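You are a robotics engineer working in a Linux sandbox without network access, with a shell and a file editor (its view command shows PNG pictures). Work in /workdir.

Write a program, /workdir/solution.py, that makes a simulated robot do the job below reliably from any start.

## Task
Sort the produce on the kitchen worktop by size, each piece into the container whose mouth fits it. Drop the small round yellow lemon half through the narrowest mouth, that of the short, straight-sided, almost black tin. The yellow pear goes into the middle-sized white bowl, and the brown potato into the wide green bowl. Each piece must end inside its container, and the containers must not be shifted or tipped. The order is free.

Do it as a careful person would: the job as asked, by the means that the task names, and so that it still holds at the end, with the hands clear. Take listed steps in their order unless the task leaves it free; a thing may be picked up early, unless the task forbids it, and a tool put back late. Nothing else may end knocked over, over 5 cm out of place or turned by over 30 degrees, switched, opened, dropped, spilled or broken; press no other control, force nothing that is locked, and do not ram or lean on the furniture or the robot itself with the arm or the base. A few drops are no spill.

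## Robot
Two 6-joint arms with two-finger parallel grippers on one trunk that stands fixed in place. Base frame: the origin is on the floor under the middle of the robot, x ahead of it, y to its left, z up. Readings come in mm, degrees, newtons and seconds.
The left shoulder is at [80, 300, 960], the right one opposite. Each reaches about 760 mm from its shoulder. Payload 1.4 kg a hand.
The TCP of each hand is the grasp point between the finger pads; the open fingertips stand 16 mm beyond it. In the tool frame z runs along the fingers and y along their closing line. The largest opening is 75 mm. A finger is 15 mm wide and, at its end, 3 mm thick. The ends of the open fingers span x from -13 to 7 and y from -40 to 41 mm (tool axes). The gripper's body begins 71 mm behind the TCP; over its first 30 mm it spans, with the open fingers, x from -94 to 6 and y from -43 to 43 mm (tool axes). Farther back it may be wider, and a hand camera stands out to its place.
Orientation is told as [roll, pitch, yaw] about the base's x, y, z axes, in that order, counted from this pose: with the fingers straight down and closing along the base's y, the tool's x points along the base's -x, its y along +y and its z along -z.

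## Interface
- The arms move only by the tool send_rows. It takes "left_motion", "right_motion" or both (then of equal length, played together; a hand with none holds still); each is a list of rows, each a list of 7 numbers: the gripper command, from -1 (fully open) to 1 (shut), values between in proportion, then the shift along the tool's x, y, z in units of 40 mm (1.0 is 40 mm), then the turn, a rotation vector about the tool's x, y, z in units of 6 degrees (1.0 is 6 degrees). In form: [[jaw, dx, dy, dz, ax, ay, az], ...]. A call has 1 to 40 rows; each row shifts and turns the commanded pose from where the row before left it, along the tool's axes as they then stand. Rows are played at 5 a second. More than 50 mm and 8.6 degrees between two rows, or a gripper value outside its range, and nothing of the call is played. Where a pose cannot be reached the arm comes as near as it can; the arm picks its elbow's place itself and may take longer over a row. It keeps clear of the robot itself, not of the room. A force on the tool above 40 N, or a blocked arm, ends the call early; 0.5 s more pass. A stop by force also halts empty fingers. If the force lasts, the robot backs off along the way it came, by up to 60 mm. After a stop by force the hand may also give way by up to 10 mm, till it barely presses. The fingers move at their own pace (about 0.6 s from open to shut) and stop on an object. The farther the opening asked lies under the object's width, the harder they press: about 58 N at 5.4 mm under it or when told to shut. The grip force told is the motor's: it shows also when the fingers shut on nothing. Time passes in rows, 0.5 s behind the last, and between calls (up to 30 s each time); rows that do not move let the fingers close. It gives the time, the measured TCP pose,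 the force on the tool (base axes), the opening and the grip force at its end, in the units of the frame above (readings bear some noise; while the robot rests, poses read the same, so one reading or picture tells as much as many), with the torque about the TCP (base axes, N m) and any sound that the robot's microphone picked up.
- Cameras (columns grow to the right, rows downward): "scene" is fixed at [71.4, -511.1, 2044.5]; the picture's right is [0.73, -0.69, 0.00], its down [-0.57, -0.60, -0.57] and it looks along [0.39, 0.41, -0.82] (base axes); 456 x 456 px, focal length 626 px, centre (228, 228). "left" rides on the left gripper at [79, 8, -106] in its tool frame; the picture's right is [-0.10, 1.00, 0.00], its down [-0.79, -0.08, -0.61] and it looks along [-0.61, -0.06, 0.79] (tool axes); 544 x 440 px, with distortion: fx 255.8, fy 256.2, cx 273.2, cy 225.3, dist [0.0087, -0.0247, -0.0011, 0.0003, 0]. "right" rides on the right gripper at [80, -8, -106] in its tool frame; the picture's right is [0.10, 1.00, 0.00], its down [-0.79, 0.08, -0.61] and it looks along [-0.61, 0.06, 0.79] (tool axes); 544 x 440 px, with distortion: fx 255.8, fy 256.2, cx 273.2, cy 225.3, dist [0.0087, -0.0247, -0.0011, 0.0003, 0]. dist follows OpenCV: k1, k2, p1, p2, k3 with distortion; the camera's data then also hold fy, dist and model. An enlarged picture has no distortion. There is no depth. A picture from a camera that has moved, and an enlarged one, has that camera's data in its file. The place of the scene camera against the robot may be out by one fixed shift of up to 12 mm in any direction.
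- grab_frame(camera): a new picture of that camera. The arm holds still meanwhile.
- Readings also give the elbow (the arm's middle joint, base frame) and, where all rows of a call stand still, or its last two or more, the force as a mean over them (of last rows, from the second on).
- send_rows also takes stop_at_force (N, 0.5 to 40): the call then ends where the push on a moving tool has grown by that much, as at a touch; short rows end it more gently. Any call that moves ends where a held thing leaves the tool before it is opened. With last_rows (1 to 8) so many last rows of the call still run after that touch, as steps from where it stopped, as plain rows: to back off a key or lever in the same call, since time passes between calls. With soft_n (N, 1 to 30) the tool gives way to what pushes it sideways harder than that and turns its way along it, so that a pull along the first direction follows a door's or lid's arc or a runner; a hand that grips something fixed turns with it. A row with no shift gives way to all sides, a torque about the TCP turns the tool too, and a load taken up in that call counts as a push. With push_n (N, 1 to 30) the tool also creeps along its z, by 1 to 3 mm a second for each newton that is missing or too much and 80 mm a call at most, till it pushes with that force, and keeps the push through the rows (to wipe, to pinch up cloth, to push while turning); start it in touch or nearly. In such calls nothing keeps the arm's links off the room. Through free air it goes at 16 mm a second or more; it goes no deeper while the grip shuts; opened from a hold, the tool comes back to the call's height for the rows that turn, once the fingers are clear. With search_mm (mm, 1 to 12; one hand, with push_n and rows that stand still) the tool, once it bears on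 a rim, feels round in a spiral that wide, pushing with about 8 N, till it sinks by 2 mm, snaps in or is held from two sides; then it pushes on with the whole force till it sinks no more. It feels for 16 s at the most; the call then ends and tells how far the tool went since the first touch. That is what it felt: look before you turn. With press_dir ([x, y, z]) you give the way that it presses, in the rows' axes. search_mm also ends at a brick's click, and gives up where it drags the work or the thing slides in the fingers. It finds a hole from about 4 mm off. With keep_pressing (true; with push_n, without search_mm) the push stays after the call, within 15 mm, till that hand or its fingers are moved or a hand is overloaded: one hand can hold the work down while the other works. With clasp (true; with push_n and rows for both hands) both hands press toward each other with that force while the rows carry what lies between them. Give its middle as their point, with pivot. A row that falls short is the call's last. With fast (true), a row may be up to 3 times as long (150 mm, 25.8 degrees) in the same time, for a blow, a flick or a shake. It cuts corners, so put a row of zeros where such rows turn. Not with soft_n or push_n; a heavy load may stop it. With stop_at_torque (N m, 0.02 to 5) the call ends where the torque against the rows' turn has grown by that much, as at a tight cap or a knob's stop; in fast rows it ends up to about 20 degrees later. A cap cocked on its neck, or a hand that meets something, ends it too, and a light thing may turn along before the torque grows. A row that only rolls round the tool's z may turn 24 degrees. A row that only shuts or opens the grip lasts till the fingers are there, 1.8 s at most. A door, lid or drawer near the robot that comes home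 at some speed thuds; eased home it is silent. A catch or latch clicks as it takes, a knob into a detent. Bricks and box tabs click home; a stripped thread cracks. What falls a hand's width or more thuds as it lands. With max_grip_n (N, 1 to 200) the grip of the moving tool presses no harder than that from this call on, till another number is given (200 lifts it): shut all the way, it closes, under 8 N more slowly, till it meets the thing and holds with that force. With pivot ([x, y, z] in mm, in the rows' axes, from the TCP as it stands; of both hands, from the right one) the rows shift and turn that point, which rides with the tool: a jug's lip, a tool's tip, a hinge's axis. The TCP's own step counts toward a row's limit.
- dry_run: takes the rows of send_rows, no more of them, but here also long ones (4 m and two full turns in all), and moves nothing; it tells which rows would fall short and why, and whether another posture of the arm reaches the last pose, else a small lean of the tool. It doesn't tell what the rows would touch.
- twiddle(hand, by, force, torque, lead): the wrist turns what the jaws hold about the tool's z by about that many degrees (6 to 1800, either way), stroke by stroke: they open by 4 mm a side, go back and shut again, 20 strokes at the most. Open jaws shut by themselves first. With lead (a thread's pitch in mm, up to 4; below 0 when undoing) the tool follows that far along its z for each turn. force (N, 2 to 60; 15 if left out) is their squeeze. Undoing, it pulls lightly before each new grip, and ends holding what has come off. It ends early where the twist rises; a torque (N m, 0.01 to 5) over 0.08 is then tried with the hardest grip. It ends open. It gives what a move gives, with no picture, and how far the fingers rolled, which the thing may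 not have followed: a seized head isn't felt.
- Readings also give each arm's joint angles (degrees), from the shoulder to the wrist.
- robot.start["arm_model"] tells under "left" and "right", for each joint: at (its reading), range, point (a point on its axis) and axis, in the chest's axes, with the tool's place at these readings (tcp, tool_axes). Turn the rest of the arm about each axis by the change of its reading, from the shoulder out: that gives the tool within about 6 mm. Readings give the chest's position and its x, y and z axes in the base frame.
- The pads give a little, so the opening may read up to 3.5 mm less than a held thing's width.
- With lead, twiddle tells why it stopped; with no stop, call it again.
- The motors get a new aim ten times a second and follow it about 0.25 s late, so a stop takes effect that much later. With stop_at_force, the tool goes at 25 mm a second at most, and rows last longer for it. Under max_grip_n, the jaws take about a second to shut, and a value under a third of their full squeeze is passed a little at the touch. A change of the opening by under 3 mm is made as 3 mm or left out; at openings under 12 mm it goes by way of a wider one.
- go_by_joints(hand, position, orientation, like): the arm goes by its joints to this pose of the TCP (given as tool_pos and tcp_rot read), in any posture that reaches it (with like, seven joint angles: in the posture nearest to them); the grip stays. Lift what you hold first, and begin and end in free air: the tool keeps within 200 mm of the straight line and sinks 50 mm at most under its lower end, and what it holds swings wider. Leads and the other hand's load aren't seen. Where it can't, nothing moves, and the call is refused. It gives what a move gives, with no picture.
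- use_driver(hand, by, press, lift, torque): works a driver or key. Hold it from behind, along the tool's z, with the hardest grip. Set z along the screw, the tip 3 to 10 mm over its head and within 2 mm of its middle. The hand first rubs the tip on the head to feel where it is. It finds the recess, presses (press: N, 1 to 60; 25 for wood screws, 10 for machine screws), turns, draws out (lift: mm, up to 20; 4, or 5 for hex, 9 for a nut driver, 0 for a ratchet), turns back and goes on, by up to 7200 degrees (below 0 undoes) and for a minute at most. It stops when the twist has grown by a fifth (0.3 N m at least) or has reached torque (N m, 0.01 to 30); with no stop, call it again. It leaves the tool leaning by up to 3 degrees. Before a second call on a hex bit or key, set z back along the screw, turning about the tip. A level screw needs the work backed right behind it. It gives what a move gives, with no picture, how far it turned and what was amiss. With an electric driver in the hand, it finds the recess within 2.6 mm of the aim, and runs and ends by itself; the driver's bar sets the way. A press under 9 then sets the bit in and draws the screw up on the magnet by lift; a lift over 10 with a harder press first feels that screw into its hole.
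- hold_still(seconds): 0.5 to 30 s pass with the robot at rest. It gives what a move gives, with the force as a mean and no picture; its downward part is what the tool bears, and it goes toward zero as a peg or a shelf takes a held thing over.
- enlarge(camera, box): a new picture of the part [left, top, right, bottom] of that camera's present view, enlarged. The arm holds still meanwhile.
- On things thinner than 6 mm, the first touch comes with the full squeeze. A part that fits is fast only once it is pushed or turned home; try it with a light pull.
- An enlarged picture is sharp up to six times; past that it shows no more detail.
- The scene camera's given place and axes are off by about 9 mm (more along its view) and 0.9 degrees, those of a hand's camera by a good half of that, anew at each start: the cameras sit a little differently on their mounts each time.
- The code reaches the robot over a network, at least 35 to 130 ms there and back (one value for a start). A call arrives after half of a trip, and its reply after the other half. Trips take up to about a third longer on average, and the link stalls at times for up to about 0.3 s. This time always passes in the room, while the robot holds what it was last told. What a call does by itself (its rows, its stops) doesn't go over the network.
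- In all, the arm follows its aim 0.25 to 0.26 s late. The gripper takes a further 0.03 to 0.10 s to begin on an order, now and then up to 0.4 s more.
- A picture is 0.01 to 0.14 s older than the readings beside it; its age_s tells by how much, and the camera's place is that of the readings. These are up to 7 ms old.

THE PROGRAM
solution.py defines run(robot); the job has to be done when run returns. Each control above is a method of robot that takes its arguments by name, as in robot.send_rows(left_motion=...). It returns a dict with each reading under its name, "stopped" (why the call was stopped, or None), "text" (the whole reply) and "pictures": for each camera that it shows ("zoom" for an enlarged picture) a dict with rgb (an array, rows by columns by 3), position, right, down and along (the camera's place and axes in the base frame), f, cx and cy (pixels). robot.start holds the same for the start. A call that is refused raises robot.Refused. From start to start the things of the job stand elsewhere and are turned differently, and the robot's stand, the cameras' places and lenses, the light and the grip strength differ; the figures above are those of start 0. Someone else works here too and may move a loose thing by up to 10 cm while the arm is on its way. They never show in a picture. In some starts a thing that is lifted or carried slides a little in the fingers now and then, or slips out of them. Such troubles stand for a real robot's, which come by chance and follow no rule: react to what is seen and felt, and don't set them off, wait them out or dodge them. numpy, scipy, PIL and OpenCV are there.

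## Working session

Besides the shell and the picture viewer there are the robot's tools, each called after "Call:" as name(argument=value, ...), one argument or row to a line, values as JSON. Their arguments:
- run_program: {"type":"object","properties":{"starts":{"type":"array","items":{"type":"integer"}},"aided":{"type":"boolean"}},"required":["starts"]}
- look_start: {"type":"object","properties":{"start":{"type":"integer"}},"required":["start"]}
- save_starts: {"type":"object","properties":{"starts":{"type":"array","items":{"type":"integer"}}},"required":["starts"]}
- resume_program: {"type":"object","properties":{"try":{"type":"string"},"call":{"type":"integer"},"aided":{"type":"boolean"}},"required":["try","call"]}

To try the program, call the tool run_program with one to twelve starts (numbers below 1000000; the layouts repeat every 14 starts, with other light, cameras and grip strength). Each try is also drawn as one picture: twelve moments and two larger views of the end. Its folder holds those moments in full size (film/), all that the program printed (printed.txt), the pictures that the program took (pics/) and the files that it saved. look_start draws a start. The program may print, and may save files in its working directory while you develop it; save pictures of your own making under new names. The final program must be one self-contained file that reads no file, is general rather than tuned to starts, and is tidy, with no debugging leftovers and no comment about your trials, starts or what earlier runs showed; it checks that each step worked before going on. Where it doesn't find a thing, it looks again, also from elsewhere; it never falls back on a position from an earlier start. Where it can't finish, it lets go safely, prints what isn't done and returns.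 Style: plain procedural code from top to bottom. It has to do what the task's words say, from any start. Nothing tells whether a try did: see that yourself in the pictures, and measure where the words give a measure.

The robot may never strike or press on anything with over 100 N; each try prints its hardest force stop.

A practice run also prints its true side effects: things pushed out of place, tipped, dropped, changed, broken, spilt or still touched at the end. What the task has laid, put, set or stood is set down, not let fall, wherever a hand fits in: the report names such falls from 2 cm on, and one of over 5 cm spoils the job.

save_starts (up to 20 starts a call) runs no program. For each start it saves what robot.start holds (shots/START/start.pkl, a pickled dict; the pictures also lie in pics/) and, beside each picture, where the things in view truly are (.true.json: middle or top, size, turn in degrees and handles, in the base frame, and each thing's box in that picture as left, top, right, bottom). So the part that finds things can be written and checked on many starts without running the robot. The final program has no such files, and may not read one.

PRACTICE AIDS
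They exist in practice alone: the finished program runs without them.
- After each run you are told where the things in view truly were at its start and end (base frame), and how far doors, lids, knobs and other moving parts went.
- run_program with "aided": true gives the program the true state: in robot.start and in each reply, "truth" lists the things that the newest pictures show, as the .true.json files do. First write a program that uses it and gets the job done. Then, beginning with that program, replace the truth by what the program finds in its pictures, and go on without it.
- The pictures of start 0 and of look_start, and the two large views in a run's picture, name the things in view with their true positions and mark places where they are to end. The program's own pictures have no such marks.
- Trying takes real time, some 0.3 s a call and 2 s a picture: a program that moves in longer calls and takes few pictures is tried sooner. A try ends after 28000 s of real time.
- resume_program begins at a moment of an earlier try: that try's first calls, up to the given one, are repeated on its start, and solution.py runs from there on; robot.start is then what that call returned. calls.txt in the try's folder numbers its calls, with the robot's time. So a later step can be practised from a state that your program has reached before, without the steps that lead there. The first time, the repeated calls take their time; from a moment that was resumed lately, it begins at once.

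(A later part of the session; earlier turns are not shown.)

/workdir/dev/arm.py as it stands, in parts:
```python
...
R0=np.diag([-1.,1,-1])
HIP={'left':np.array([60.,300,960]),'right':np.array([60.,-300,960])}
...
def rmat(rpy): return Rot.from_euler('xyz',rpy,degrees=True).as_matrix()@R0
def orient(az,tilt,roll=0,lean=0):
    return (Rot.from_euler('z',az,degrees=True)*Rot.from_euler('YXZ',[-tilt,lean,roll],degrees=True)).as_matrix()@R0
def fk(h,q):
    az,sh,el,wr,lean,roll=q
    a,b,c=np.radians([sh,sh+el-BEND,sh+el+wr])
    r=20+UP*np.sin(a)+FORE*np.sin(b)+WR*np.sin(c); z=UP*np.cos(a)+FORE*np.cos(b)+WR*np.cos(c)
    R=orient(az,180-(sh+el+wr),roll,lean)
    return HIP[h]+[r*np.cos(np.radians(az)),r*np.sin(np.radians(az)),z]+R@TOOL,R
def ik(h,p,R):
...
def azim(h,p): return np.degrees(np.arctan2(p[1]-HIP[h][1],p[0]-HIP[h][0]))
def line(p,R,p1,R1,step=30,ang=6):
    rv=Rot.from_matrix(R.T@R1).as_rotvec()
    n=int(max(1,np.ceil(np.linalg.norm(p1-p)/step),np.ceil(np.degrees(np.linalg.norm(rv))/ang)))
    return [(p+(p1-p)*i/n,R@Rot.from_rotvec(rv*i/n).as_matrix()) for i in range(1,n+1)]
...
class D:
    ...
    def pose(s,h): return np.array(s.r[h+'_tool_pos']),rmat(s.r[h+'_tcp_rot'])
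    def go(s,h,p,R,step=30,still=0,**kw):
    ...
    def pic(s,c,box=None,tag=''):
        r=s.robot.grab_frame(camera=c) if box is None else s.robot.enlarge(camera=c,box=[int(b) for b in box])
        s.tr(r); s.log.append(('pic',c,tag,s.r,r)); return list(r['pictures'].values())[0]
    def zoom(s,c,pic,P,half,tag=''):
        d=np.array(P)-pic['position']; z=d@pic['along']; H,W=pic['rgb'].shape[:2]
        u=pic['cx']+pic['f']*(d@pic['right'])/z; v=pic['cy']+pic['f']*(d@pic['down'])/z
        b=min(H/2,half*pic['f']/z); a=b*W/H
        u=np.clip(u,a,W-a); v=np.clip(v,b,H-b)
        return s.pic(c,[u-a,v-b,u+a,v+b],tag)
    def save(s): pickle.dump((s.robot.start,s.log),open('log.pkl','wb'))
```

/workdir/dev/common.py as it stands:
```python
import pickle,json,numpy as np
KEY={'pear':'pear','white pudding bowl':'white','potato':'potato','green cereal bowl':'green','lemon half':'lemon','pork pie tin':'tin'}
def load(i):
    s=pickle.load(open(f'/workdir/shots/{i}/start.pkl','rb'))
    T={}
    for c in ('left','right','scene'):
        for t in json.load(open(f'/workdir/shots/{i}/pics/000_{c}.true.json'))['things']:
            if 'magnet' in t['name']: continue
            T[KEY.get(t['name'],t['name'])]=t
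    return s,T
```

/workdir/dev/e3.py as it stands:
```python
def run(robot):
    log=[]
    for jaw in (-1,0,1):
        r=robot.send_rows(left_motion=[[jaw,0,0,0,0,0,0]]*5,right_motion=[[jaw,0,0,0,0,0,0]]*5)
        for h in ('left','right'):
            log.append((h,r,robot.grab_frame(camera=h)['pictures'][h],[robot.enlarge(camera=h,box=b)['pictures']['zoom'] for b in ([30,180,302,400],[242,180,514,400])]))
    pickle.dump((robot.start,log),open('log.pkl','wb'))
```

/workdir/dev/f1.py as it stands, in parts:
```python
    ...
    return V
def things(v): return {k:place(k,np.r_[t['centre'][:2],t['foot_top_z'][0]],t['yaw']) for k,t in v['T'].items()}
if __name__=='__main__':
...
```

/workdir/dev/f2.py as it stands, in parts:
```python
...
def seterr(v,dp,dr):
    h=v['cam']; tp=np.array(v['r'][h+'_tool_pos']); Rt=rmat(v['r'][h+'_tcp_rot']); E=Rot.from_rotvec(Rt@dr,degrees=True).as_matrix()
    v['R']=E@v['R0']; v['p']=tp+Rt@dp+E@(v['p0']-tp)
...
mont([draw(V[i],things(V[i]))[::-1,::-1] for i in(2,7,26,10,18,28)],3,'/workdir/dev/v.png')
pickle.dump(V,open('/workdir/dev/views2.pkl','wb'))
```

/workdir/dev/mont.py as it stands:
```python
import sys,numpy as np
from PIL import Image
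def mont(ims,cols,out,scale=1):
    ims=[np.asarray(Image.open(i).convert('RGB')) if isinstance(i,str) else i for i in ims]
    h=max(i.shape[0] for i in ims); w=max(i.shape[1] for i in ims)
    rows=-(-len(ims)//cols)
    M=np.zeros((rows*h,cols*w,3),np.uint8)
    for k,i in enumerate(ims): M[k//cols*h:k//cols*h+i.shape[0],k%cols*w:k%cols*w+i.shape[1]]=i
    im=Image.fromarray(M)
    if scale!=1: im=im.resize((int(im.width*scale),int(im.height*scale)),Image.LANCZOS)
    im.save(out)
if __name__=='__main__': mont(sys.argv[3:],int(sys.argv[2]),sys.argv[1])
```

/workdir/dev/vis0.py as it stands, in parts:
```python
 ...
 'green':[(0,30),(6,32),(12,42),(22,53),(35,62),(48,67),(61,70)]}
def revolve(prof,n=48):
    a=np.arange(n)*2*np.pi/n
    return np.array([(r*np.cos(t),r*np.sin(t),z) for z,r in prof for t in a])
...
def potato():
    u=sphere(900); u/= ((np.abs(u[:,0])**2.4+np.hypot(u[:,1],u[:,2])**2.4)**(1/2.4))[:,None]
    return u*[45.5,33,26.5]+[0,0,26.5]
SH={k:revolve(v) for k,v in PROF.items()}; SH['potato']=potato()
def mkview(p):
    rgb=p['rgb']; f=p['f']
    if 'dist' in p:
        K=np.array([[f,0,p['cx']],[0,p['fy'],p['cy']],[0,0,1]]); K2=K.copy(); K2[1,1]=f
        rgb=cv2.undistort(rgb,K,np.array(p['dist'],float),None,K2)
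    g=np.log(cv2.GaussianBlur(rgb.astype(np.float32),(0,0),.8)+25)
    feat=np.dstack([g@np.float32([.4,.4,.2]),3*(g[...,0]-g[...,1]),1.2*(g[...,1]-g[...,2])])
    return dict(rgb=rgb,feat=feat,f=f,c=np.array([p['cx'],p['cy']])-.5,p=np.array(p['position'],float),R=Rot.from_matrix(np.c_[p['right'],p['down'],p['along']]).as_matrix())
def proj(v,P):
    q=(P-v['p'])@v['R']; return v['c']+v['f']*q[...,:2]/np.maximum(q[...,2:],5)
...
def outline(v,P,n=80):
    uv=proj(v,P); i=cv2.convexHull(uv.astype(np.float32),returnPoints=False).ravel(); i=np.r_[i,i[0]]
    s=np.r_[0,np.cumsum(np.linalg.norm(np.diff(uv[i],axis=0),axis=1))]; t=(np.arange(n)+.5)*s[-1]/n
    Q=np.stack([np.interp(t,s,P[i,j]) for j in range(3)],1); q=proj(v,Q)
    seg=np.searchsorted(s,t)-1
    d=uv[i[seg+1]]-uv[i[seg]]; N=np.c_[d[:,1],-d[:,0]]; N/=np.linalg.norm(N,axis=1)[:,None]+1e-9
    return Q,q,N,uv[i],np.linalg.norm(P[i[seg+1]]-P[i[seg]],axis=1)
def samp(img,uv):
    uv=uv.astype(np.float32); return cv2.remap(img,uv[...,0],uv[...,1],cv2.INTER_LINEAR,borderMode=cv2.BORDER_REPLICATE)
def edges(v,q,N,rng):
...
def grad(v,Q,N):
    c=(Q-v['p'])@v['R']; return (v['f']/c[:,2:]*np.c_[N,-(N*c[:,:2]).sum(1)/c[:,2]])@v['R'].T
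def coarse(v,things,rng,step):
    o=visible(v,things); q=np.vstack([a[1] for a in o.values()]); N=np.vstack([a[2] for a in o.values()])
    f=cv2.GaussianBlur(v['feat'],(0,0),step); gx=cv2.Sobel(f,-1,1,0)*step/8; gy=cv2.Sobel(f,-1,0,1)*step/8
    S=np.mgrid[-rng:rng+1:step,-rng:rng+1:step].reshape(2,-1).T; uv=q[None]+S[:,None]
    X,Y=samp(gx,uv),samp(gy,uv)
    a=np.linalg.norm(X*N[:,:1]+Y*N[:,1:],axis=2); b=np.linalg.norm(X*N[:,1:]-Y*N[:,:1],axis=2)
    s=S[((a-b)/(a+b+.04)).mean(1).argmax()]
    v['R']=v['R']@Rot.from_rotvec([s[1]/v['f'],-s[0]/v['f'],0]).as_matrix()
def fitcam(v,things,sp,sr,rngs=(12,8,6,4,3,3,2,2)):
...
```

View /workdir/dev/v.png

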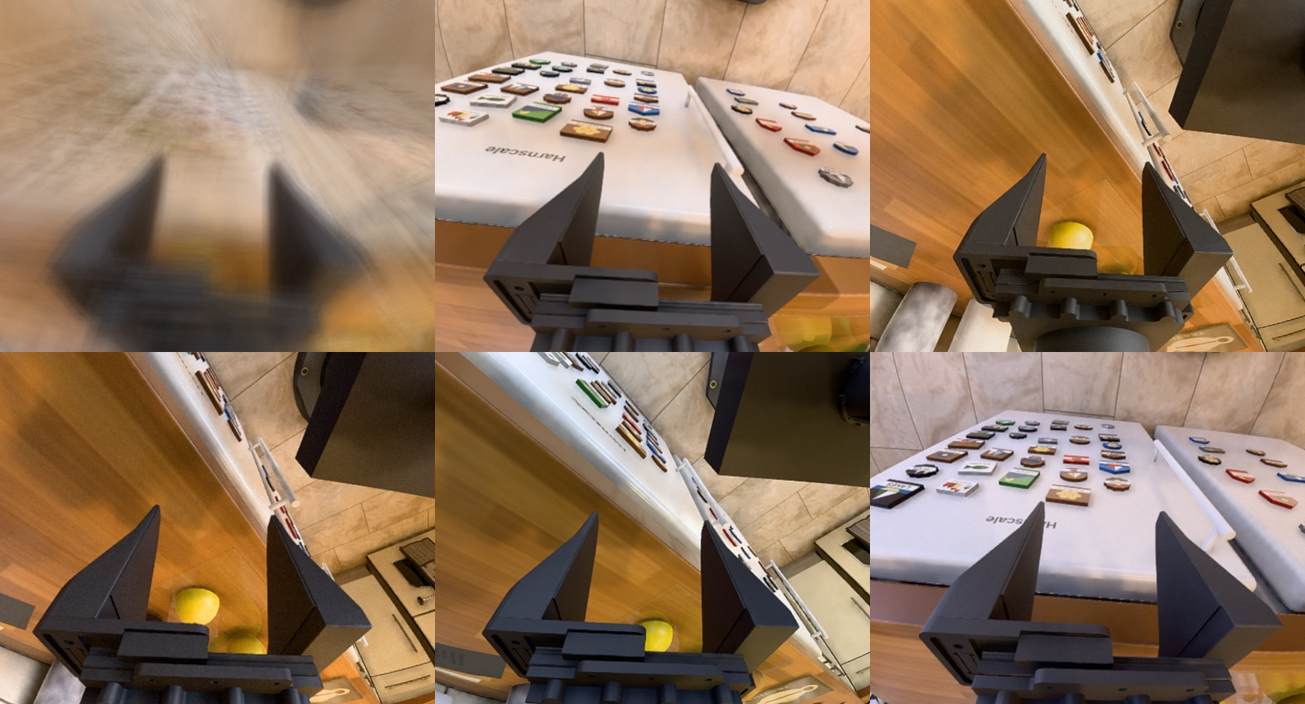

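```bash
cd /workdir; python3 -c "
import sys; sys.path.insert(0,'dev')
from common import *; from vis0 import *; from mont import mont
s,log=pickle.load(open('runs/008_start2/log.pkl','rb'))
I=[]
for h,r,p,z in log:
    print(h,r[h+'_gripper_width'])
for k in (1,5):
    im=cv2.resize(mkview(log[k][2])['rgb'][170:420,20:520],None,fx=2,fy=2,interpolation=cv2.INTER_CUBIC); I.append(np.clip(255*(im/255.)**.7,0,255).astype(np.uint8))
mont(I,1,'dev/v.png')
"
```

```text
left 75.0
right 75.0
left 38.1
right 38.1
left 0.0
right 0.0
```

View /workdir/dev/v.png

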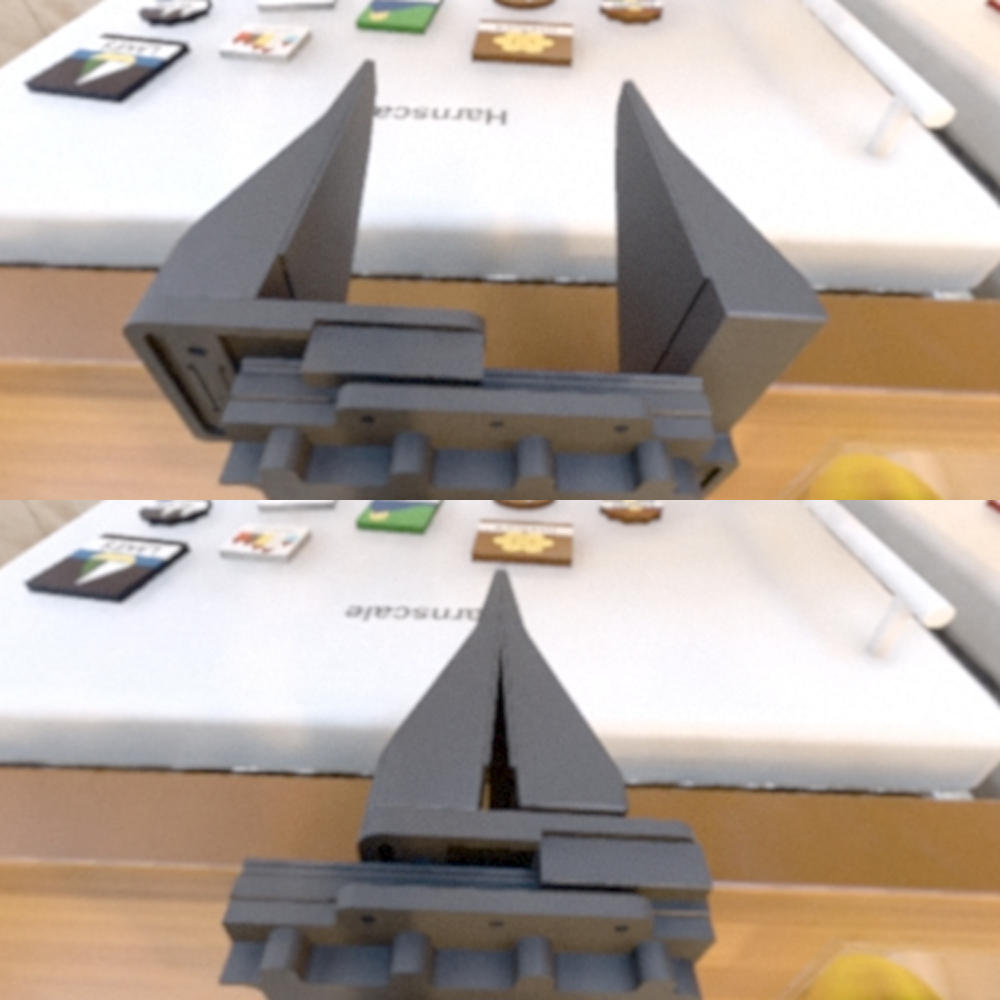

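```bash
cd /workdir/dev; cat > f3.py <<'E'
from common import *; from vis0 import *; from arm import rmat; from mont import mont
def tv(p,r,h):
    v=mkview(p); R=rmat(r[h+'_tcp_rot']); v['p']=R.T@(v['p']-r[h+'_tool_pos']); v['R']=R.T@v['R']; v['w']=r[h+'_gripper_width']; return v
s,log=pickle.load(open('../runs/008_start2/log.pkl','rb'))
G=[[tv(p,r,h) for hh,r,p0,z in log if hh==h for p in [p0]+z] for h in('left','right')]
for i in range(60):
    s,T=load(i)
    for h in('left','right'): G.append([tv(s['pictures'][h],s,h)])
for g in G: g[0]['p0']=g[0]['p'].copy(); g[0]['R0']=g[0]['R'].copy()
v=G[1][0]
def ray(u): return v['R']@np.r_[(np.array(u)/2+[20,170]-v['c'])/v['f'],1]
def tri(a,b,sg):
    t=np.linalg.lstsq(np.c_[ray(a),-ray(b)],[0,sg*37.5,0],rcond=None)[0]; return v['p']+ray(a)*t[0]
def on(u,ax,val): r=ray(u); return v['p']+r*(val-v['p'][ax])/r[ax]
A=[tri(a,b,-1) for a,b in(((366,61),(497,70)),((326,117),(476,130)),((180,242),(384,256)),((126,327),(360,347)))]
B=[tri(a,b,1) for a,b in(((632,81),(506,71)),((670,146),(524,134)),((805,285),(615,266)),((826,318),(627,304)))]
A=[on((349,290),1,A[0][1]),on((374,105),1,A[0][1]+2),on((373,64),1,A[0][1]+2)]+A+[on((190,428),2,A[-1][2])]
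B=[on((621,362),1,B[0][1]),on((616,140),1,B[0][1]-2),on((624,84),1,B[0][1]-2)]+B+[on((740,420),2,B[-1][2])]
X=np.array([A,B]); X0=X.copy()
NS=[10,3,1,5,10,3,6]
Bm=np.array([np.eye(8)[j]*(1-t)+np.eye(8)[j+1]*t for j,n in enumerate(NS) for t in (np.arange(n)+.5)/n]); SEG=np.repeat(range(7),NS)
def pts(v):
    Q=[];N=[]
    for k,sg in enumerate((-1,1)):
        P=X[k]+[0,sg*(v['w']-75)/2,0]; d=np.diff(proj(v,P),axis=0)[SEG]; n=sg*np.c_[d[:,1],-d[:,0]]; N.append(n/np.linalg.norm(n,axis=1)[:,None]); Q.append(Bm@P)
    Q=np.vstack(Q); return Q,proj(v,Q),np.vstack(N)
def crs(v):
    Q,q,N=pts(v); S=np.mgrid[-14:14.1:1.5,-14:14.1:1.5,-14:14.1:2].reshape(3,-1).T@v['R'].T
    uv=proj(v,Q[None]-S[:,None]); L=np.ascontiguousarray(v['feat'][...,0]+.3*v['feat'][...,1])
    d=samp(L,uv+3*N)-samp(L,uv-3*N); v['p']=v['p']+S[np.tanh(d/.4).mean(1).argmax()]
def meas(g,rng):
    out=[]
    for v in g:
        v['p'],v['R']=g[0]['p'],g[0]['R']; Q,q,N=pts(v); off,w=edges(v,q,N,rng*round(v['f']/255)); w=w*((q>4).all(1)&(q<[540,436]).all(1)); gr=grad(v,Q,N)
        Bx=np.kron(np.eye(2),Bm)
        out.append(np.c_[-gr,-np.cross(Q-v['p'],gr),(Bx[:,:,None]*gr[:,None]).reshape(len(q),-1),off,w])
    return np.vstack(out)
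L=np.diag([1/9]*3+[np.radians(.35)**-2]*3)
for g in G: crs(g[0])
for it,rng in enumerate((5,4,4,3,3,2,2,2,2,2)):
    H=np.eye(48)*.02; b=.02*(X0-X).ravel()*0; keep=[]; H+=np.eye(48)*.3
    for g in G:
        v=g[0]; M=meas(g,rng); x0=np.r_[v['p0']-v['p'],Rot.from_matrix(v['R0']@v['R'].T).as_rotvec()]; x=np.zeros(6); Ac,Ax,o=M[:,:6],M[:,6:54],M[:,54]
        for _ in range(5):
            w=M[:,55]/(1+((o-Ac@x)/(rng/2))**2)**2*3; Hc=Ac.T@(Ac*w[:,None])+L; bc=Ac.T@(w*o)+L@x0; x=np.linalg.solve(Hc,bc)
        C=Ac.T@(Ax*w[:,None]); H+=Ax.T@(Ax*w[:,None])-C.T@np.linalg.solve(Hc,C); b+=Ax.T@(w*o)-C.T@x; keep.append((Hc,bc,C)); v['sc']=(M[:,55]*(np.abs(o-Ac@x)<.7)).mean()
    dx=np.linalg.solve(H,b); X+=dx.reshape(X.shape)
    for g,(Hc,bc,C) in zip(G,keep):
        x=np.linalg.solve(Hc,bc-C@dx); v=g[0]; v['p']=v['p']+x[:3]; v['R']=Rot.from_rotvec(x[3:]).as_matrix()@v['R']
E=np.array([np.r_[g[0]['p']-g[0]['p0'],Rot.from_matrix(g[0]['R']@g[0]['R0'].T).as_rotvec(degrees=True),g[0]['sc']] for g in G])
print(np.round(X,1).tolist()); print(np.round([E[::2].mean(0),E[1::2].mean(0),E.std(0),E.min(0),E.max(0)],2)); print(np.round(E[[0,1,6,7,2,3,4,5]],2))
I=[]
for k in (1,np.argmin(E[:,6]),np.argsort(E[:,6])[3]):
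    v=G[k][0]; im=v['rgb'].copy()
    for u in pts(v)[1]: cv2.circle(im,tuple((u*4).round().astype(int).tolist()),4,(0,255,255),-1,cv2.LINE_AA,2)
    I.append(im[150:])
mont(I,3,'v.png')
E
python3 f3.py
```

```text
[[[-38.9, -37.4, -38.4], [1.7, -34.3, 1.1], [13.0, -33.6, 0.8], [11.8, -36.8, 10.7], [9.0, -43.8, -14.9], [7.8, -59.5, -49.1], [4.6, -61.9, -65.8], [-43.6, -61.1, -66.3]], [[-58.6, 41.6, -36.4], [-11.3, 38.6, 15.2], [1.5, 39.8, 23.7], [6.2, 40.1, 15.8], [6.8, 44.8, -12.1], [7.9, 60.5, -52.2], [8.0, 60.8, -59.7], [-47.5, 61.3, -59.6]]]
[[  0.97  -0.59  -2.1    0.15  -0.08   0.03   0.74]
 [ -0.98   0.54   2.14  -0.11   0.08  -0.06   0.77]
 [  4.32   2.92   4.8    0.41   0.31   0.42   0.12]
 [ -9.98 -12.46 -13.33  -0.91  -0.99  -0.75   0.26]
 [ 10.85   5.07   8.96   0.98   0.77   1.45   0.94]]
[[-3.120e+00 -2.880e+00  3.560e+00 -6.100e-01  6.400e-01  5.100e-01
   2.600e-01]
 [ 1.003e+01  1.190e+00 -3.910e+00 -9.100e-01 -2.600e-01  1.300e-01
   3.400e-01]
 [-2.130e+00 -3.210e+00  2.490e+00 -1.000e-02  3.600e-01  1.100e-01
   7.200e-01]
 [ 9.690e+00  4.900e-01 -4.180e+00 -5.400e-01  3.000e-02 -2.800e-01
   9.200e-01]
 [ 4.800e+00 -3.590e+00 -3.520e+00  1.100e-01 -1.100e-01  2.500e-01
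   8.600e-01]
 [-2.130e+00  1.900e-01  3.450e+00 -7.700e-01  1.300e-01 -6.200e-01
   7.900e-01]
 [ 4.580e+00  1.390e+00 -7.680e+00  2.700e-01 -1.800e-01  2.900e-01
   6.500e-01]
 [ 3.250e+00  2.130e+00  8.960e+00  1.000e-02 -2.000e-02  1.900e-01
   7.500e-01]]
```

View /workdir/dev/v.png

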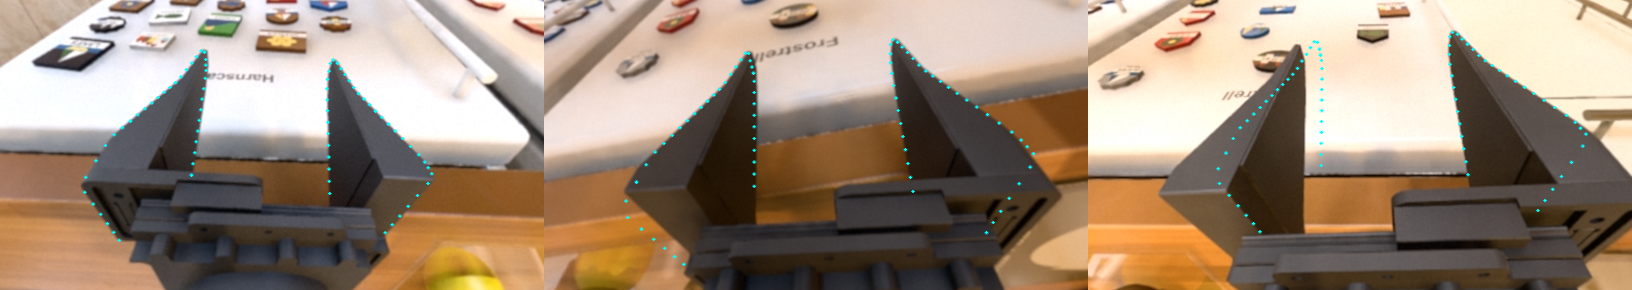

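```bash
cd /workdir/dev; python3 - <<'E'
s=open('f3.py').read()
s=s.replace("v['w']=r[h+'_gripper_width']; return v","""v['w']=r[h+'_gripper_width']
    if h=='left':
        M=np.diag([1,-1,1.]); v['p']=M@v['p']; v['R']=M@v['R']@np.diag([-1,1,1.]); v['c']=np.array([v['rgb'].shape[1]-1-v['c'][0],v['c'][1]])
        for k in('rgb','feat'): v[k]=np.ascontiguousarray(v[k][:,::-1])
    return v""")
s=s.replace("v=G[1][0]\n","v=G[1][0]; v['p']=v['p']+[8,1,-3]\n")
s=s.replace("X=np.array([A,B]); X0","X=np.array([A,B]); X[0,:6]=(X[0,:6]+X[1,:6]*[1,-1,1])/2; X[0,:3]=[[-55,-39,-40],[-10,-37.5,5],[1,-37.5,15]]; X[1,:6]=X[0,:6]*[1,-1,1]; print(np.round(X,1).tolist()); X0")
s=s.replace("    dx=np.linalg.solve(H,b);","""    for j in range(5):
        for a,sg in enumerate((1,-1,1)):
            e=np.zeros(48); e[j*3+a]=1; e[24+j*3+a]=-sg; H+=1e4*np.outer(e,e)
    H+=np.eye(48)*10
    dx=np.linalg.solve(H,b);""")
s=s.replace("(5,4,4,3,3,2,2,2,2,2)):","(5,4,4,3,5,4,3,3,2,2,2,2,2,2,2,2)):\n    if it==4:\n        for g in G: g[0]['p']=g[0]['p0'].copy(); g[0]['R']=g[0]['R0'].copy(); crs(g[0])")
s="import numpy as np; np.set_printoptions(suppress=True)\n"+s
open('f3.py','w').write(s)
E
python3 f3.py
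```

```text
[[[-55.0, -39.0, -40.0], [-10.0, -37.5, 5.0], [1.0, -37.5, 15.0], [6.0, -38.8, 15.3], [4.8, -43.5, -10.6], [5.7, -59.4, -50.5], [4.3, -60.9, -65.6], [-35.6, -61.7, -65.6]], [[-55.0, 39.0, -40.0], [-10.0, 37.5, 5.0], [1.0, 37.5, 15.0], [6.0, 38.8, 15.3], [4.8, 43.5, -10.6], [5.7, 59.4, -50.5], [5.5, 60.0, -57.9], [-39.6, 61.0, -57.9]]]
[[[-52.2, -39.3, -42.5], [-11.3, -37.2, 5.5], [1.6, -37.2, 15.6], [8.2, -38.5, 15.7], [8.7, -43.9, -14.5], [8.3, -59.5, -51.0], [5.9, -61.3, -69.2], [-35.6, -61.8, -68.8]], [[-52.2, 39.4, -42.5], [-11.3, 37.3, 5.5], [1.6, 37.3, 15.6], [8.2, 38.5, 15.7], [8.6, 43.7, -14.5], [8.7, 60.7, -54.9], [8.7, 60.7, -62.5], [-39.5, 60.5, -62.6]]]
[[ -0.32   0.64   0.72   0.1   -0.03  -0.06   0.85]
 [ -0.49   0.76   0.78  -0.01   0.04  -0.07   0.9 ]
 [  4.46   2.94   4.62   0.31   0.3    0.21   0.14]
 [-14.08  -7.54 -11.37  -0.77  -0.96  -0.5    0.43]
 [ 10.69   8.49  11.12   0.78   0.68   0.51   0.99]]
[[-2.85  4.1   4.22  0.41  0.27  0.12  0.43]
 [10.63  1.53 -6.5  -0.22 -0.11 -0.03  0.47]
 [-2.55  3.55  4.22  0.26  0.2   0.02  0.92]
 [10.69  1.61 -6.82 -0.19 -0.03  0.01  0.96]
 [ 3.01  3.48 -0.28 -0.01  0.23 -0.32  0.97]
 [-1.13  1.69  0.67 -0.4   0.1  -0.15  0.96]
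 [ 3.01 -0.69 -4.48 -0.05  0.02 -0.08  0.83]
 [ 3.95  2.64  7.97  0.15 -0.21  0.29  0.96]]
```

View /workdir/dev/v.png

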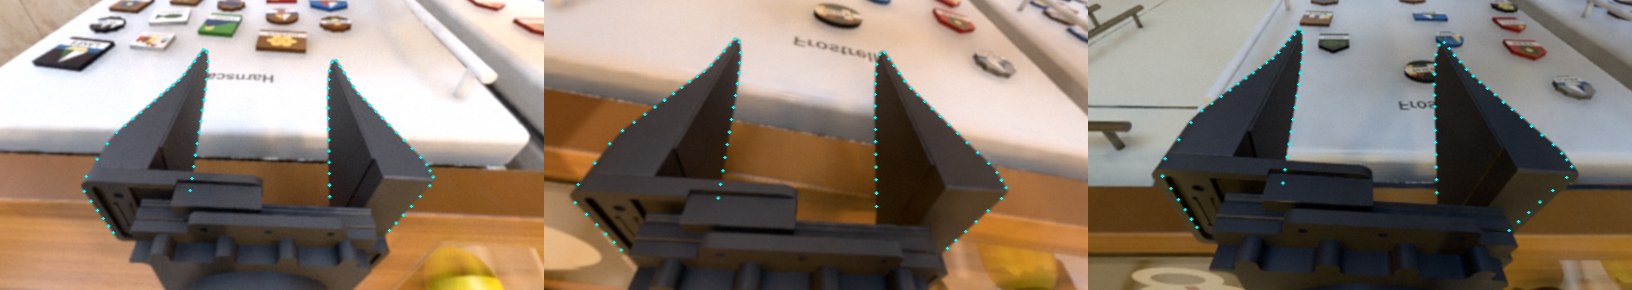

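```bash
cd /workdir/dev
python3 - <<'E'
import numpy as np; np.set_printoptions(suppress=True,linewidth=200)
from common import *; from arm import *
import collections
for run in ('007_start0','007_start1'):
    s,log=pickle.load(open(f'../runs/{run}/log.pkl','rb'))
    def jq(r,h):
        j=r[h+'_joint angles']; sg=1 if h=='right' else -1
        return np.array([sg*j[0],j[1],j[3],j[4],sg*(90-j[5]),-sg*j[6]])
    for h in ('left','right'):
        prev=jq(s,h); L=[];M=[]
        for l in log:
            if l[0]=='go' and l[1]==h:
                q=jq(l[4],h); L.append(q-ik(h,l[2],l[3])); M.append(q-prev); prev=q
        if not L: continue
        L=np.array(L);M=np.array(M)
        for j in range(6):
            print(run[-1],h[0],j,'+',np.round(np.percentile(L[M[:,j]>0,j],[10,50,90]),2) if (M[:,j]>0).any() else '','-',np.round(np.percentile(L[M[:,j]<0,j],[10,50,90]),2) if (M[:,j]<0).any() else '')
E
```

```text
0 l 0 + [-0.18 -0.12  0.08] - [-0.2   0.04  0.3 ]
0 l 1 + [-1.25 -0.67 -0.57] - [0.31 0.54 0.71]
0 l 2 + [-0.6  -0.11  1.03] - [0.47 0.62 0.82]
0 l 3 + [-0.59 -0.53 -0.03] - [-0.16  0.39  0.73]
0 l 4 + [0.03 0.1  0.17] - [-0.1   0.    0.12]
0 l 5 + [-0.    0.    0.16] - [-0.1 -0.1 -0.1]
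0 r 0 + [-0.25 -0.12  0.1 ] - [-0.06  0.09  0.23]
0 r 1 + [-0.72 -0.46 -0.18] - [0.51 0.78 1.08]
0 r 2 + [-1.3 -0.5  0.2] - [-0.28  0.45  0.77]
0 r 3 + [-0.73 -0.47 -0.32] - [0.06 0.53 1.22]
0 r 4 + [-0.14  0.1   0.14] - [-0.26 -0.2   0.02]
0 r 5 + [-0.14  0.1   0.2 ] - [-0.3  -0.05  0.05]
1 r 0 + [-0.37 -0.07  0.03] - [-0.16 -0.02  0.17]
1 r 1 + [-0.7  -0.58 -0.27] - [0.18 0.33 0.49]
1 r 2 + [-0.56 -0.27  0.01] - [0.2  0.59 0.85]
1 r 3 + [-0.63 -0.48 -0.01] - [0.16 0.45 0.65]
1 r 4 + [0.1  0.2  0.38] - [-0.1  0.   0.2]
1 r 5 + [-0.   0.1  0.4] - [-0.1  -0.    0.31]
```

```bash
cd /workdir/dev; python3 - <<'E'
from f1 import *
V=pickle.load(open('views2.pkl','rb'))
s,log=pickle.load(open('../runs/005_start0/log.pkl','rb'))
v=mkview(log[0][1]['pictures']['zoom']); v['p'],v['R']=V[2]['p'],V[2]['R']
tp=np.array(s['left_tool_pos']); R=rmat(s['left_tcp_rot'])
im=cv2.resize(np.clip(255*(v['rgb']/255.)**.6,0,255).astype(np.uint8),None,fx=2,fy=2,interpolation=cv2.INTER_CUBIC)
sh=np.array([257,411])-proj(v,tp+R@[8,-38.5,15.7]); print(sh)
for P in ([8,-38.5,15.7],[8,38.5,15.7],[8.7,-60.7,-62.5],[5.9,61.3,-69],[80,8,-106],[100,8,-106],[60,8,-106],[0,0,-106],[-44,0,-106],[80,8,-126]):
    u=(proj(v,tp+R@P)+sh)*2; cv2.circle(im,tuple(u.round().astype(int).tolist()),3,(0,255,255),-1); cv2.putText(im,str(P),tuple(u.round().astype(int).tolist()),0,.35,(255,0,255))
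mont([im[400:860,40:760]],1,'v.png')
E
```

```text
[ 3.8474319  -5.47261319]
```

View /workdir/dev/v.png

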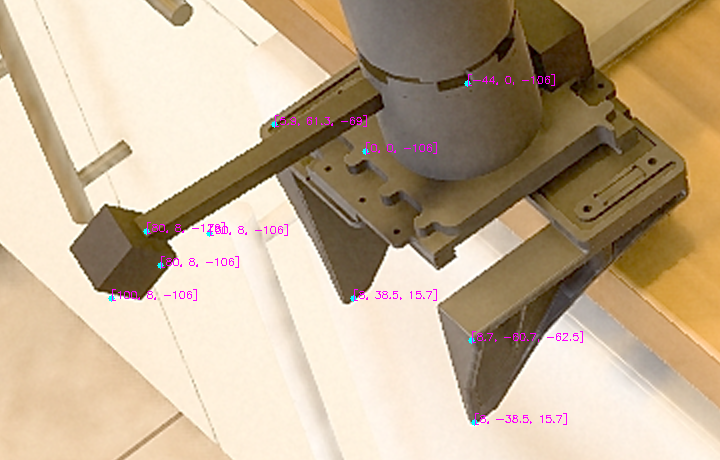

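```bash
cd /workdir/dev; python3 - <<'E'
s=open('vis0.py').read()
a=s.index("PROF=");b=s.index("def revolve")
s=s[:a]+"""PROF={'pear':[[0,11.4],[3,20.6],[8,25.6],[15,30.3],[24,33.8],[33,34.8],[42,34],[52,28.7],[62,22.6],[72,18.7],[82,16],[92,13.6],[97,10.4],[99.5,7.6]],
 'lemon':[(32.4*np.sin(a),32.4*np.cos(a)) for a in np.linspace(0,1.5,12)],'tin':[[0,40.7],[60,44.2]],
 'white':[[0,29.1],[6,30.4],[12,37.3],[22,46.2],[35,51.4],[50,55],[66.2,60.1]],'green':[[0,34.4],[6,34.2],[12,42.1],[22,54.3],[35,60.5],[48,63.3],[61.1,69.5]]}
"""+s[b:]
s=s.replace("2.4+","2.8+").replace("**2.4)**(1/2.4)","**2.8)**(1/2.8)").replace("[45.5,33,26.5]+[0,0,26.5]","[46,32,27]+[0,0,25.5]")
open('vis0.py','w').write(s)
E
cat > f4.py <<'E'
from f1 import *
V=[]
for i in range(60):
    s,T=load(i); v=mkview(s['pictures']['scene']); v.update(T={k:T[k] for k in SH},cam='scene',i=i,R0=v['R'].copy(),p0=v['p'].copy()); th=things(v)
    coarse(v,th,24,1); v['sc']=fitcam(v,th,8,.6,(4,3,2,2,2)); V.append(v)
    c=np.array(T['pear']['centre']); v['sh']=(proj(v,c)-proj(dict(v,R=v['R0'],p=v['p0']),c))*np.linalg.norm(c-v['p'])/v['f']
print(np.round(sorted(v['sc'] for v in V)[:8],2),np.round(np.std([v['sh'] for v in V],0)),np.abs([v['sh'] for v in V]).max(0))
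pickle.dump(V,open('sceneviews.pkl','wb'))
V+=[v for v in pickle.load(open('views2.pkl','rb')) if v['cam']!='scene' and not v['zoom'] and v['tag'] in('pear','lemon','potato')]
D={k:[] for k in list(SH)+['wood']}
for v in V:
    th=things(v); H,W=v['rgb'].shape[:2]; lab=np.zeros((H,W),np.uint8); c=np.mean([np.r_[t['centre'][:2],t['foot_top_z'][0]] for t in v['T'].values()],0)
    a=np.linspace(0,6.28,30); cv2.fillConvexPoly(lab,proj(v,c+np.c_[np.cos(a),np.sin(a),0*a]*150).astype(np.int32),7)
    for k in sorted(th,key=lambda k:-np.linalg.norm((th[k].mean(0)-v['p'])[:2])):
        p=outline(v,th[k])[3].round().astype(np.int32); cv2.fillConvexPoly(lab,p,list(D).index(k)+1); cv2.polylines(lab,[p],True,0,3)
    if 'mask' in v: lab[v['mask']>0]=0
    g=np.log(cv2.GaussianBlur(v['rgb'].astype(np.float32),(0,0),.8)+15); F=np.dstack([g[...,0]-g[...,1],g[...,1]-g[...,2],g[...,1]])
    ref=np.median(F[lab==7],0); v['ref']=ref
    for j,k in enumerate(D):
        x=F[lab==j+1]-ref
        if len(x): D[k].append(x[np.random.randint(len(x),size=60)])
print(np.round(np.percentile([v['ref'] for v in V],[0,10,50,90,100],axis=0),2))
im=np.full((600,1200,3),255,np.uint8)
col=dict(pear=(200,160,0),lemon=(255,0,255),tin=(0,0,0),white=(0,150,255),green=(0,170,0),potato=(255,0,0),wood=(130,130,130))
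for o in(0,600):
    for t in np.arange(-1.2,.41,.2): cv2.line(im,(o+int((t+1.3)*350),0),(o+int((t+1.3)*350),600),(220,220,220)); cv2.putText(im,'%.1f'%t,(o+int((t+1.3)*350),595),0,.4,0)
    for t in np.arange(-2,1.1,.5): cv2.line(im,(o,int((1.1-t)*190)),(o+600,int((1.1-t)*190)),(220,220,220)); cv2.putText(im,'%.1f'%t,(o,int((1.1-t)*190)),0,.4,0)
for k in ['wood','potato','white','green','tin','pear','lemon']:
    x=np.vstack(D[k])
    for o,a in((0,1),(600,2)): im[np.clip((1.1-x[:,a])*190,0,599).astype(int),o+np.clip((x[:,0]+1.3)*350,0,599).astype(int)]=col[k]
mont([im],1,'v.png')
E
python3 f4.py
```

```text
[0.63 0.7  0.71 0.72 0.73 0.73 0.74 0.75] [12. 13.] [32.62509604 34.49451821]
[[0.31 0.58 4.43]
 [0.36 0.71 4.63]
 [0.39 0.83 4.74]
 [0.45 1.02 4.9 ]
 [0.48 1.12 5.08]]
```

View /workdir/dev/v.png

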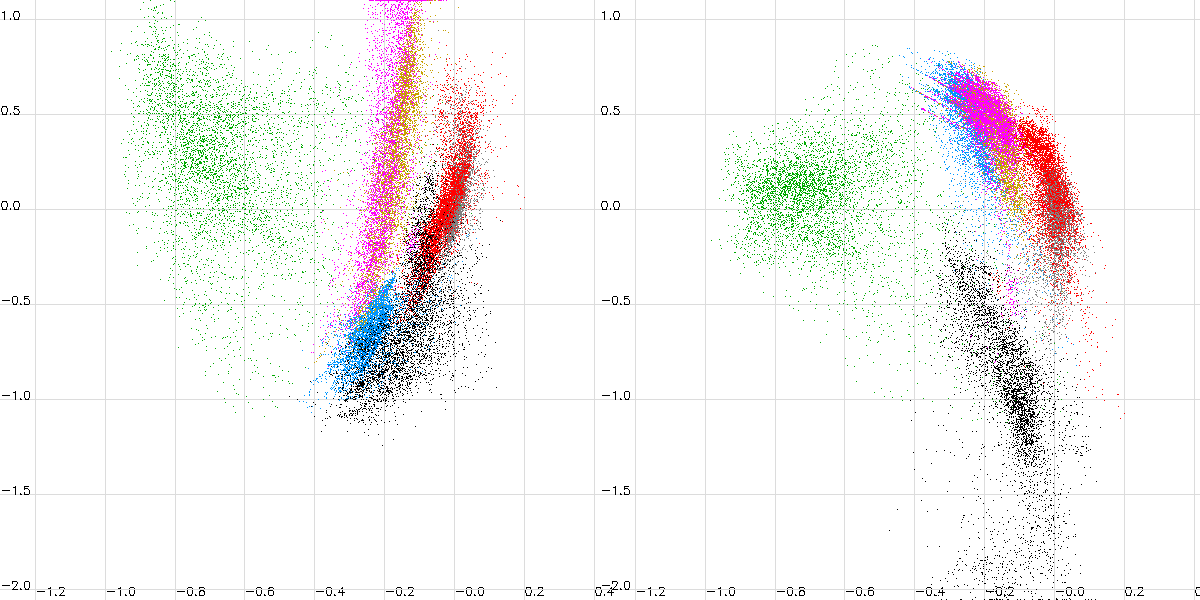

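```bash
cd /workdir; cat > dev/e4.py <<'E'
import sys
DB=np.array([.15,.6,.5,.5,.1,.1])
def run(robot):
    sys.stdout=open('out.txt','w',buffering=1)
    d=D(robot)
    def settle(h,p,R,n=3):
        qt=ik(h,p,R)
        for i in range(n):
            pm,Rm=d.pose(h); print('     err',np.round(pm-p,1))
            if np.linalg.norm(pm-p)<1.5: return
            qm=ik(h,pm,Rm); qc=ik(h,*d.cmd[h])
            if qm is None: return
            e=qt-qm; lead=qc-qm
            new=np.where(np.abs(e)<.08,qc,qt+np.sign(e)*np.maximum(DB*.8,lead*np.sign(e)))
            if ik(h,*fk(h,new)) is None: return
            d.go(h,*fk(h,new),still=1)
        print('     err',np.round(d.pose(h)[0]-p,1))
    def at(h,p,az,tilt,**k):
        while ik(h,p+orient(az,90)[:,2]*3+[0,0,3],orient(az,tilt)) is None and tilt<100: tilt+=1
        d.go(h,p,orient(az,tilt),**k); print('   tilt',tilt); return orient(az,tilt)
    def tr(n): d.pic(h,tag=n); t=d.T[n]; print('TRUTH',n,t['centre'],t['yaw'],t['tilt'],t['foot_top_z'])
    try:
        sc=robot.start['pictures']['scene']; z0=d.T['pear']['foot_top_z'][0]; Z=np.array([0,0,1.])
        for h,n,m,tilt,tp,gz,rz in (('right','pear','white',70,[0,0,7],84,94),('right','lemon','pork',42,[4,0,13],8,74),('left','potato','green',45,[2,0,8],29,58)):
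            if d.c('pear')[1]<-300: h='right'
            p,R=d.cmd[h]
            if p[2]<950: d.go(h,[p[0]-10,p[1],995],R)
            d.go(h,[p[0],p[1],1070],orient(azim(h,p),30)) if p[2]<1000 else 0
            for back in (130,60,50):
                c=d.c(n); c[2]=z0+gz; az=azim(h,c) if n!='potato' else d.T[n]['yaw']
                R=orient(az,tilt); g=c-R@tp; at(h,g-orient(az,tilt-20)[:,2]*back,az,tilt); tr(n)
            d.go(h,g+2*Z,R,step=12); settle(h,g,R); tr(n); d.zoom('scene',sc,c,120)
            d.jaw[h]=1; d.go(h,*d.cmd[h],still=6,max_grip_n=25); tr(n)
            at(h,g+Z*30,az,tilt,step=10); tr(n)
            at(h,g+Z*90,az,tilt,step=20); tr(n)
            d.r=robot.hold_still(seconds=5); print(d.r[h+'_gripper_width']); tr(n)
            c=d.c(m); az=azim(h,c); c[2]=z0+rz; t=c-orient(az,70)@tp
            at(h,np.r_[t[:2],g[2]+90]-orient(az,90)[:,2]*10,az,tilt,step=20); tr(n)
            R=at(h,t+Z*5,az,tilt,step=12); settle(h,t,R); tr(n); d.zoom('scene',sc,c,120)
            d.jaw[h]=max(-1,1-(d.r[h+'_gripper_width']+16)/37.5); d.go(h,*d.cmd[h],still=5); print(d.r['text'][-300:]); tr(n)
            at(h,t+Z*50-orient(az,90)[:,2]*70,az,65); d.jaw[h]=-1
            at(h,t+Z*90-orient(az,90)[:,2]*200,az,55); tr(n);d.zoom('scene',sc,c,120)
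            if n!='pear': d.go(h,[400,HIP[h][1],1100],orient(0,35))
    finally: d.save()
E
cat dev/arm.py dev/e4.py > solution.py
```

```text
(no output)
```

Call:
run_program(
  starts=[0,1],
  aided=true,
)

```text
start 0: the program crashed; ended at 28 s after 22 calls; force stops 0; side effects: pear is still touched; picture: runs/009_start0/film.png
truly, at the start (base frame, mm): pear middle [604.0, -17.0, 963.0], turned 3.0 degrees; white pudding bowl middle [725.0, -21.0, 947.0], turned 3.0 degrees; potato middle [597.0, 123.0, 940.0], turned 3.0 degrees; green cereal bowl middle [706.0, 138.0, 944.0], turned 3.0 degrees; lemon half middle [612.0, -157.0, 930.0], turned 3.0 degrees; pork pie tin middle [731.0, -151.0, 944.0], turned 3.0 degrees; desert magnet middle [447.0, 213.0, 709.0], turned -87.0 degrees; harbour magnet middle [476.0, -345.0, 699.0], turned -87.0 degrees; forest magnet middle [472.0, -266.0, 645.0], turned -87.0 degrees; vineyard magnet middle [440.0, 342.0, 636.0], turned -87.0 degrees; zoo magnet middle [476.0, -344.0, 623.0], turned -87.0 degrees; castle magnet middle [481.0, -433.0, 655.0], turned -87.0 degrees; highlands magnet middle [485.0, -511.0, 708.0], turned -87.0 degrees; small glass board middle [618.0, 484.0, 911.0], turned 3.0 degrees; safari magnet middle [450.0, 151.0, 614.0], turned -87.0 degrees; glacier magnet middle [457.0, 27.0, 739.0], turned -87.0 degrees
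truly, at the end (base frame, mm): pear middle [593.0, -26.0, 996.0], turned -1.0 degrees; white pudding bowl middle [725.0, -21.0, 947.0], turned 3.0 degrees; potato middle [597.0, 123.0, 940.0], turned 3.0 degrees; green cereal bowl middle [706.0, 138.0, 944.0], turned 3.0 degrees; lemon half middle [612.0, -157.0, 930.0], turned 3.0 degrees; pork pie tin middle [731.0, -151.0, 944.0], turned 3.0 degrees; large glass board middle [644.0, -5.0, 911.0], turned 3.0 degrees; desert magnet middle [447.0, 213.0, 709.0], turned -87.0 degrees; vineyard magnet middle [440.0, 342.0, 636.0], turned -87.0 degrees; small glass board middle [618.0, 484.0, 911.0], turned 3.0 degrees; safari magnet middle [450.0, 151.0, 614.0], turned -87.0 degrees; glacier magnet middle [457.0, 27.0, 739.0], turned -87.0 degrees; white jug middle [897.0, 138.0, 1014.0], turned 83.0 degrees; kitchen roll middle [936.0, -30.0, 1024.0], turned 3.0 degrees; river magnet middle [438.0, 380.0, 541.0], turned -87.0 degrees; reef magnet middle [456.0, 37.0, 644.0], turned -87.0 degrees
Traceback (most recent call last):
  File "solution.py", line 102, in run
    at(h,np.r_[t[:2],g[2]+90]-orient(az,90)[:,2]*10,az,tilt,step=20); tr(n)
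    ~~^^^^^^^^^^^^^^^^^^^^^^^^^^^^^^^^^^^^^^^^^^^^^^^^^^^^^^^^^^^^^^
  File "solution.py", line 84, in at
    d.go(h,p,orient(az,tilt),**k); print('   tilt',tilt); return orient(az,tilt)
    ~~~~^^^^^^^^^^^^^^^^^^^^^^^^^
  File "solution.py", line 48, in go
    for a in path: assert ik(h,*a) is not None,('unreachable',a[0],p)
                          ^^^^^^^^^^^^^^^^^^^^
AssertionError: ('unreachable', array([ 698.45178927,   33.0287677 , 1090.394141  ]), array([ 882.31172901,  130.31366464, 1090.394141  ]))

start 1: the program crashed; ended at 26 s after 20 calls; force stops 0; side effects: pear is still touched; picture: runs/009_start1/film.png
truly, at the start (base frame, mm): pear middle [454.0, -446.0, 974.0], turned -43.0 degrees; white pudding bowl middle [535.0, -535.0, 958.0], turned -43.0 degrees; potato middle [550.0, -344.0, 951.0], turned -43.0 degrees; green cereal bowl middle [637.0, -412.0, 956.0], turned -43.0 degrees; lemon half middle [358.0, -548.0, 941.0], turned -43.0 degrees; pork pie tin middle [446.0, -630.0, 955.0], turned -43.0 degrees; harbour magnet middle [129.0, -581.0, 710.0], turned -133.0 degrees; forest magnet middle [183.0, -523.0, 656.0], turned -133.0 degrees; large glass board middle [490.0, -466.0, 922.0], turned -43.0 degrees; highlands magnet middle [15.0, -702.0, 719.0], turned -133.0 degrees; castle magnet middle [69.0, -645.0, 666.0], turned -133.0 degrees; zoo magnet middle [129.0, -581.0, 634.0], turned -133.0 degrees; glacier magnet middle [384.0, -309.0, 750.0], turned -133.0 degrees; fjord magnet middle [183.0, -523.0, 580.0], turned -133.0 degrees; islands magnet middle [13.0, -704.0, 644.0], turned -133.0 degrees; moors magnet middle [70.0, -644.0, 590.0], turned -133.0 degrees
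truly, at the end (base frame, mm): pear middle [440.0, -444.0, 1012.0], turned -51.0 degrees; white pudding bowl middle [535.0, -535.0, 958.0], turned -43.0 degrees; potato middle [550.0, -344.0, 951.0], turned -43.0 degrees; green cereal bowl middle [637.0, -412.0, 956.0], turned -43.0 degrees; lemon half middle [358.0, -548.0, 941.0], turned -43.0 degrees; pork pie tin middle [446.0, -630.0, 955.0], turned -43.0 degrees; large glass board middle [490.0, -466.0, 922.0], turned -43.0 degrees; kitchen roll middle [715.0, -694.0, 1035.0], turned -43.0 degrees; white jug middle [809.0, -549.0, 1025.0], turned 37.0 degrees; bag holder middle [668.0, -814.0, 1100.0], turned -43.0 degrees; desert magnet middle [511.0, -174.0, 720.0], turned -133.0 degrees
Traceback (most recent call last):
  File "solution.py", line 102, in run
    at(h,np.r_[t[:2],g[2]+90]-orient(az,90)[:,2]*10,az,tilt,step=20); tr(n)
    ~~^^^^^^^^^^^^^^^^^^^^^^^^^^^^^^^^^^^^^^^^^^^^^^^^^^^^^^^^^^^^^^
  File "solution.py", line 84, in at
    d.go(h,p,orient(az,tilt),**k); print('   tilt',tilt); return orient(az,tilt)
    ~~~~^^^^^^^^^^^^^^^^^^^^^^^^^
  File "solution.py", line 48, in go
    for a in path: assert ik(h,*a) is not None,('unreachable',a[0],p)
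                          ^^^^^^^^^^^^^^^^^^^^
AssertionError: ('unreachable', array([ 793.26867659, -543.7702276 , 1101.394141  ]), array([ 793.26867659, -543.7702276 , 1101.394141  ]))
```

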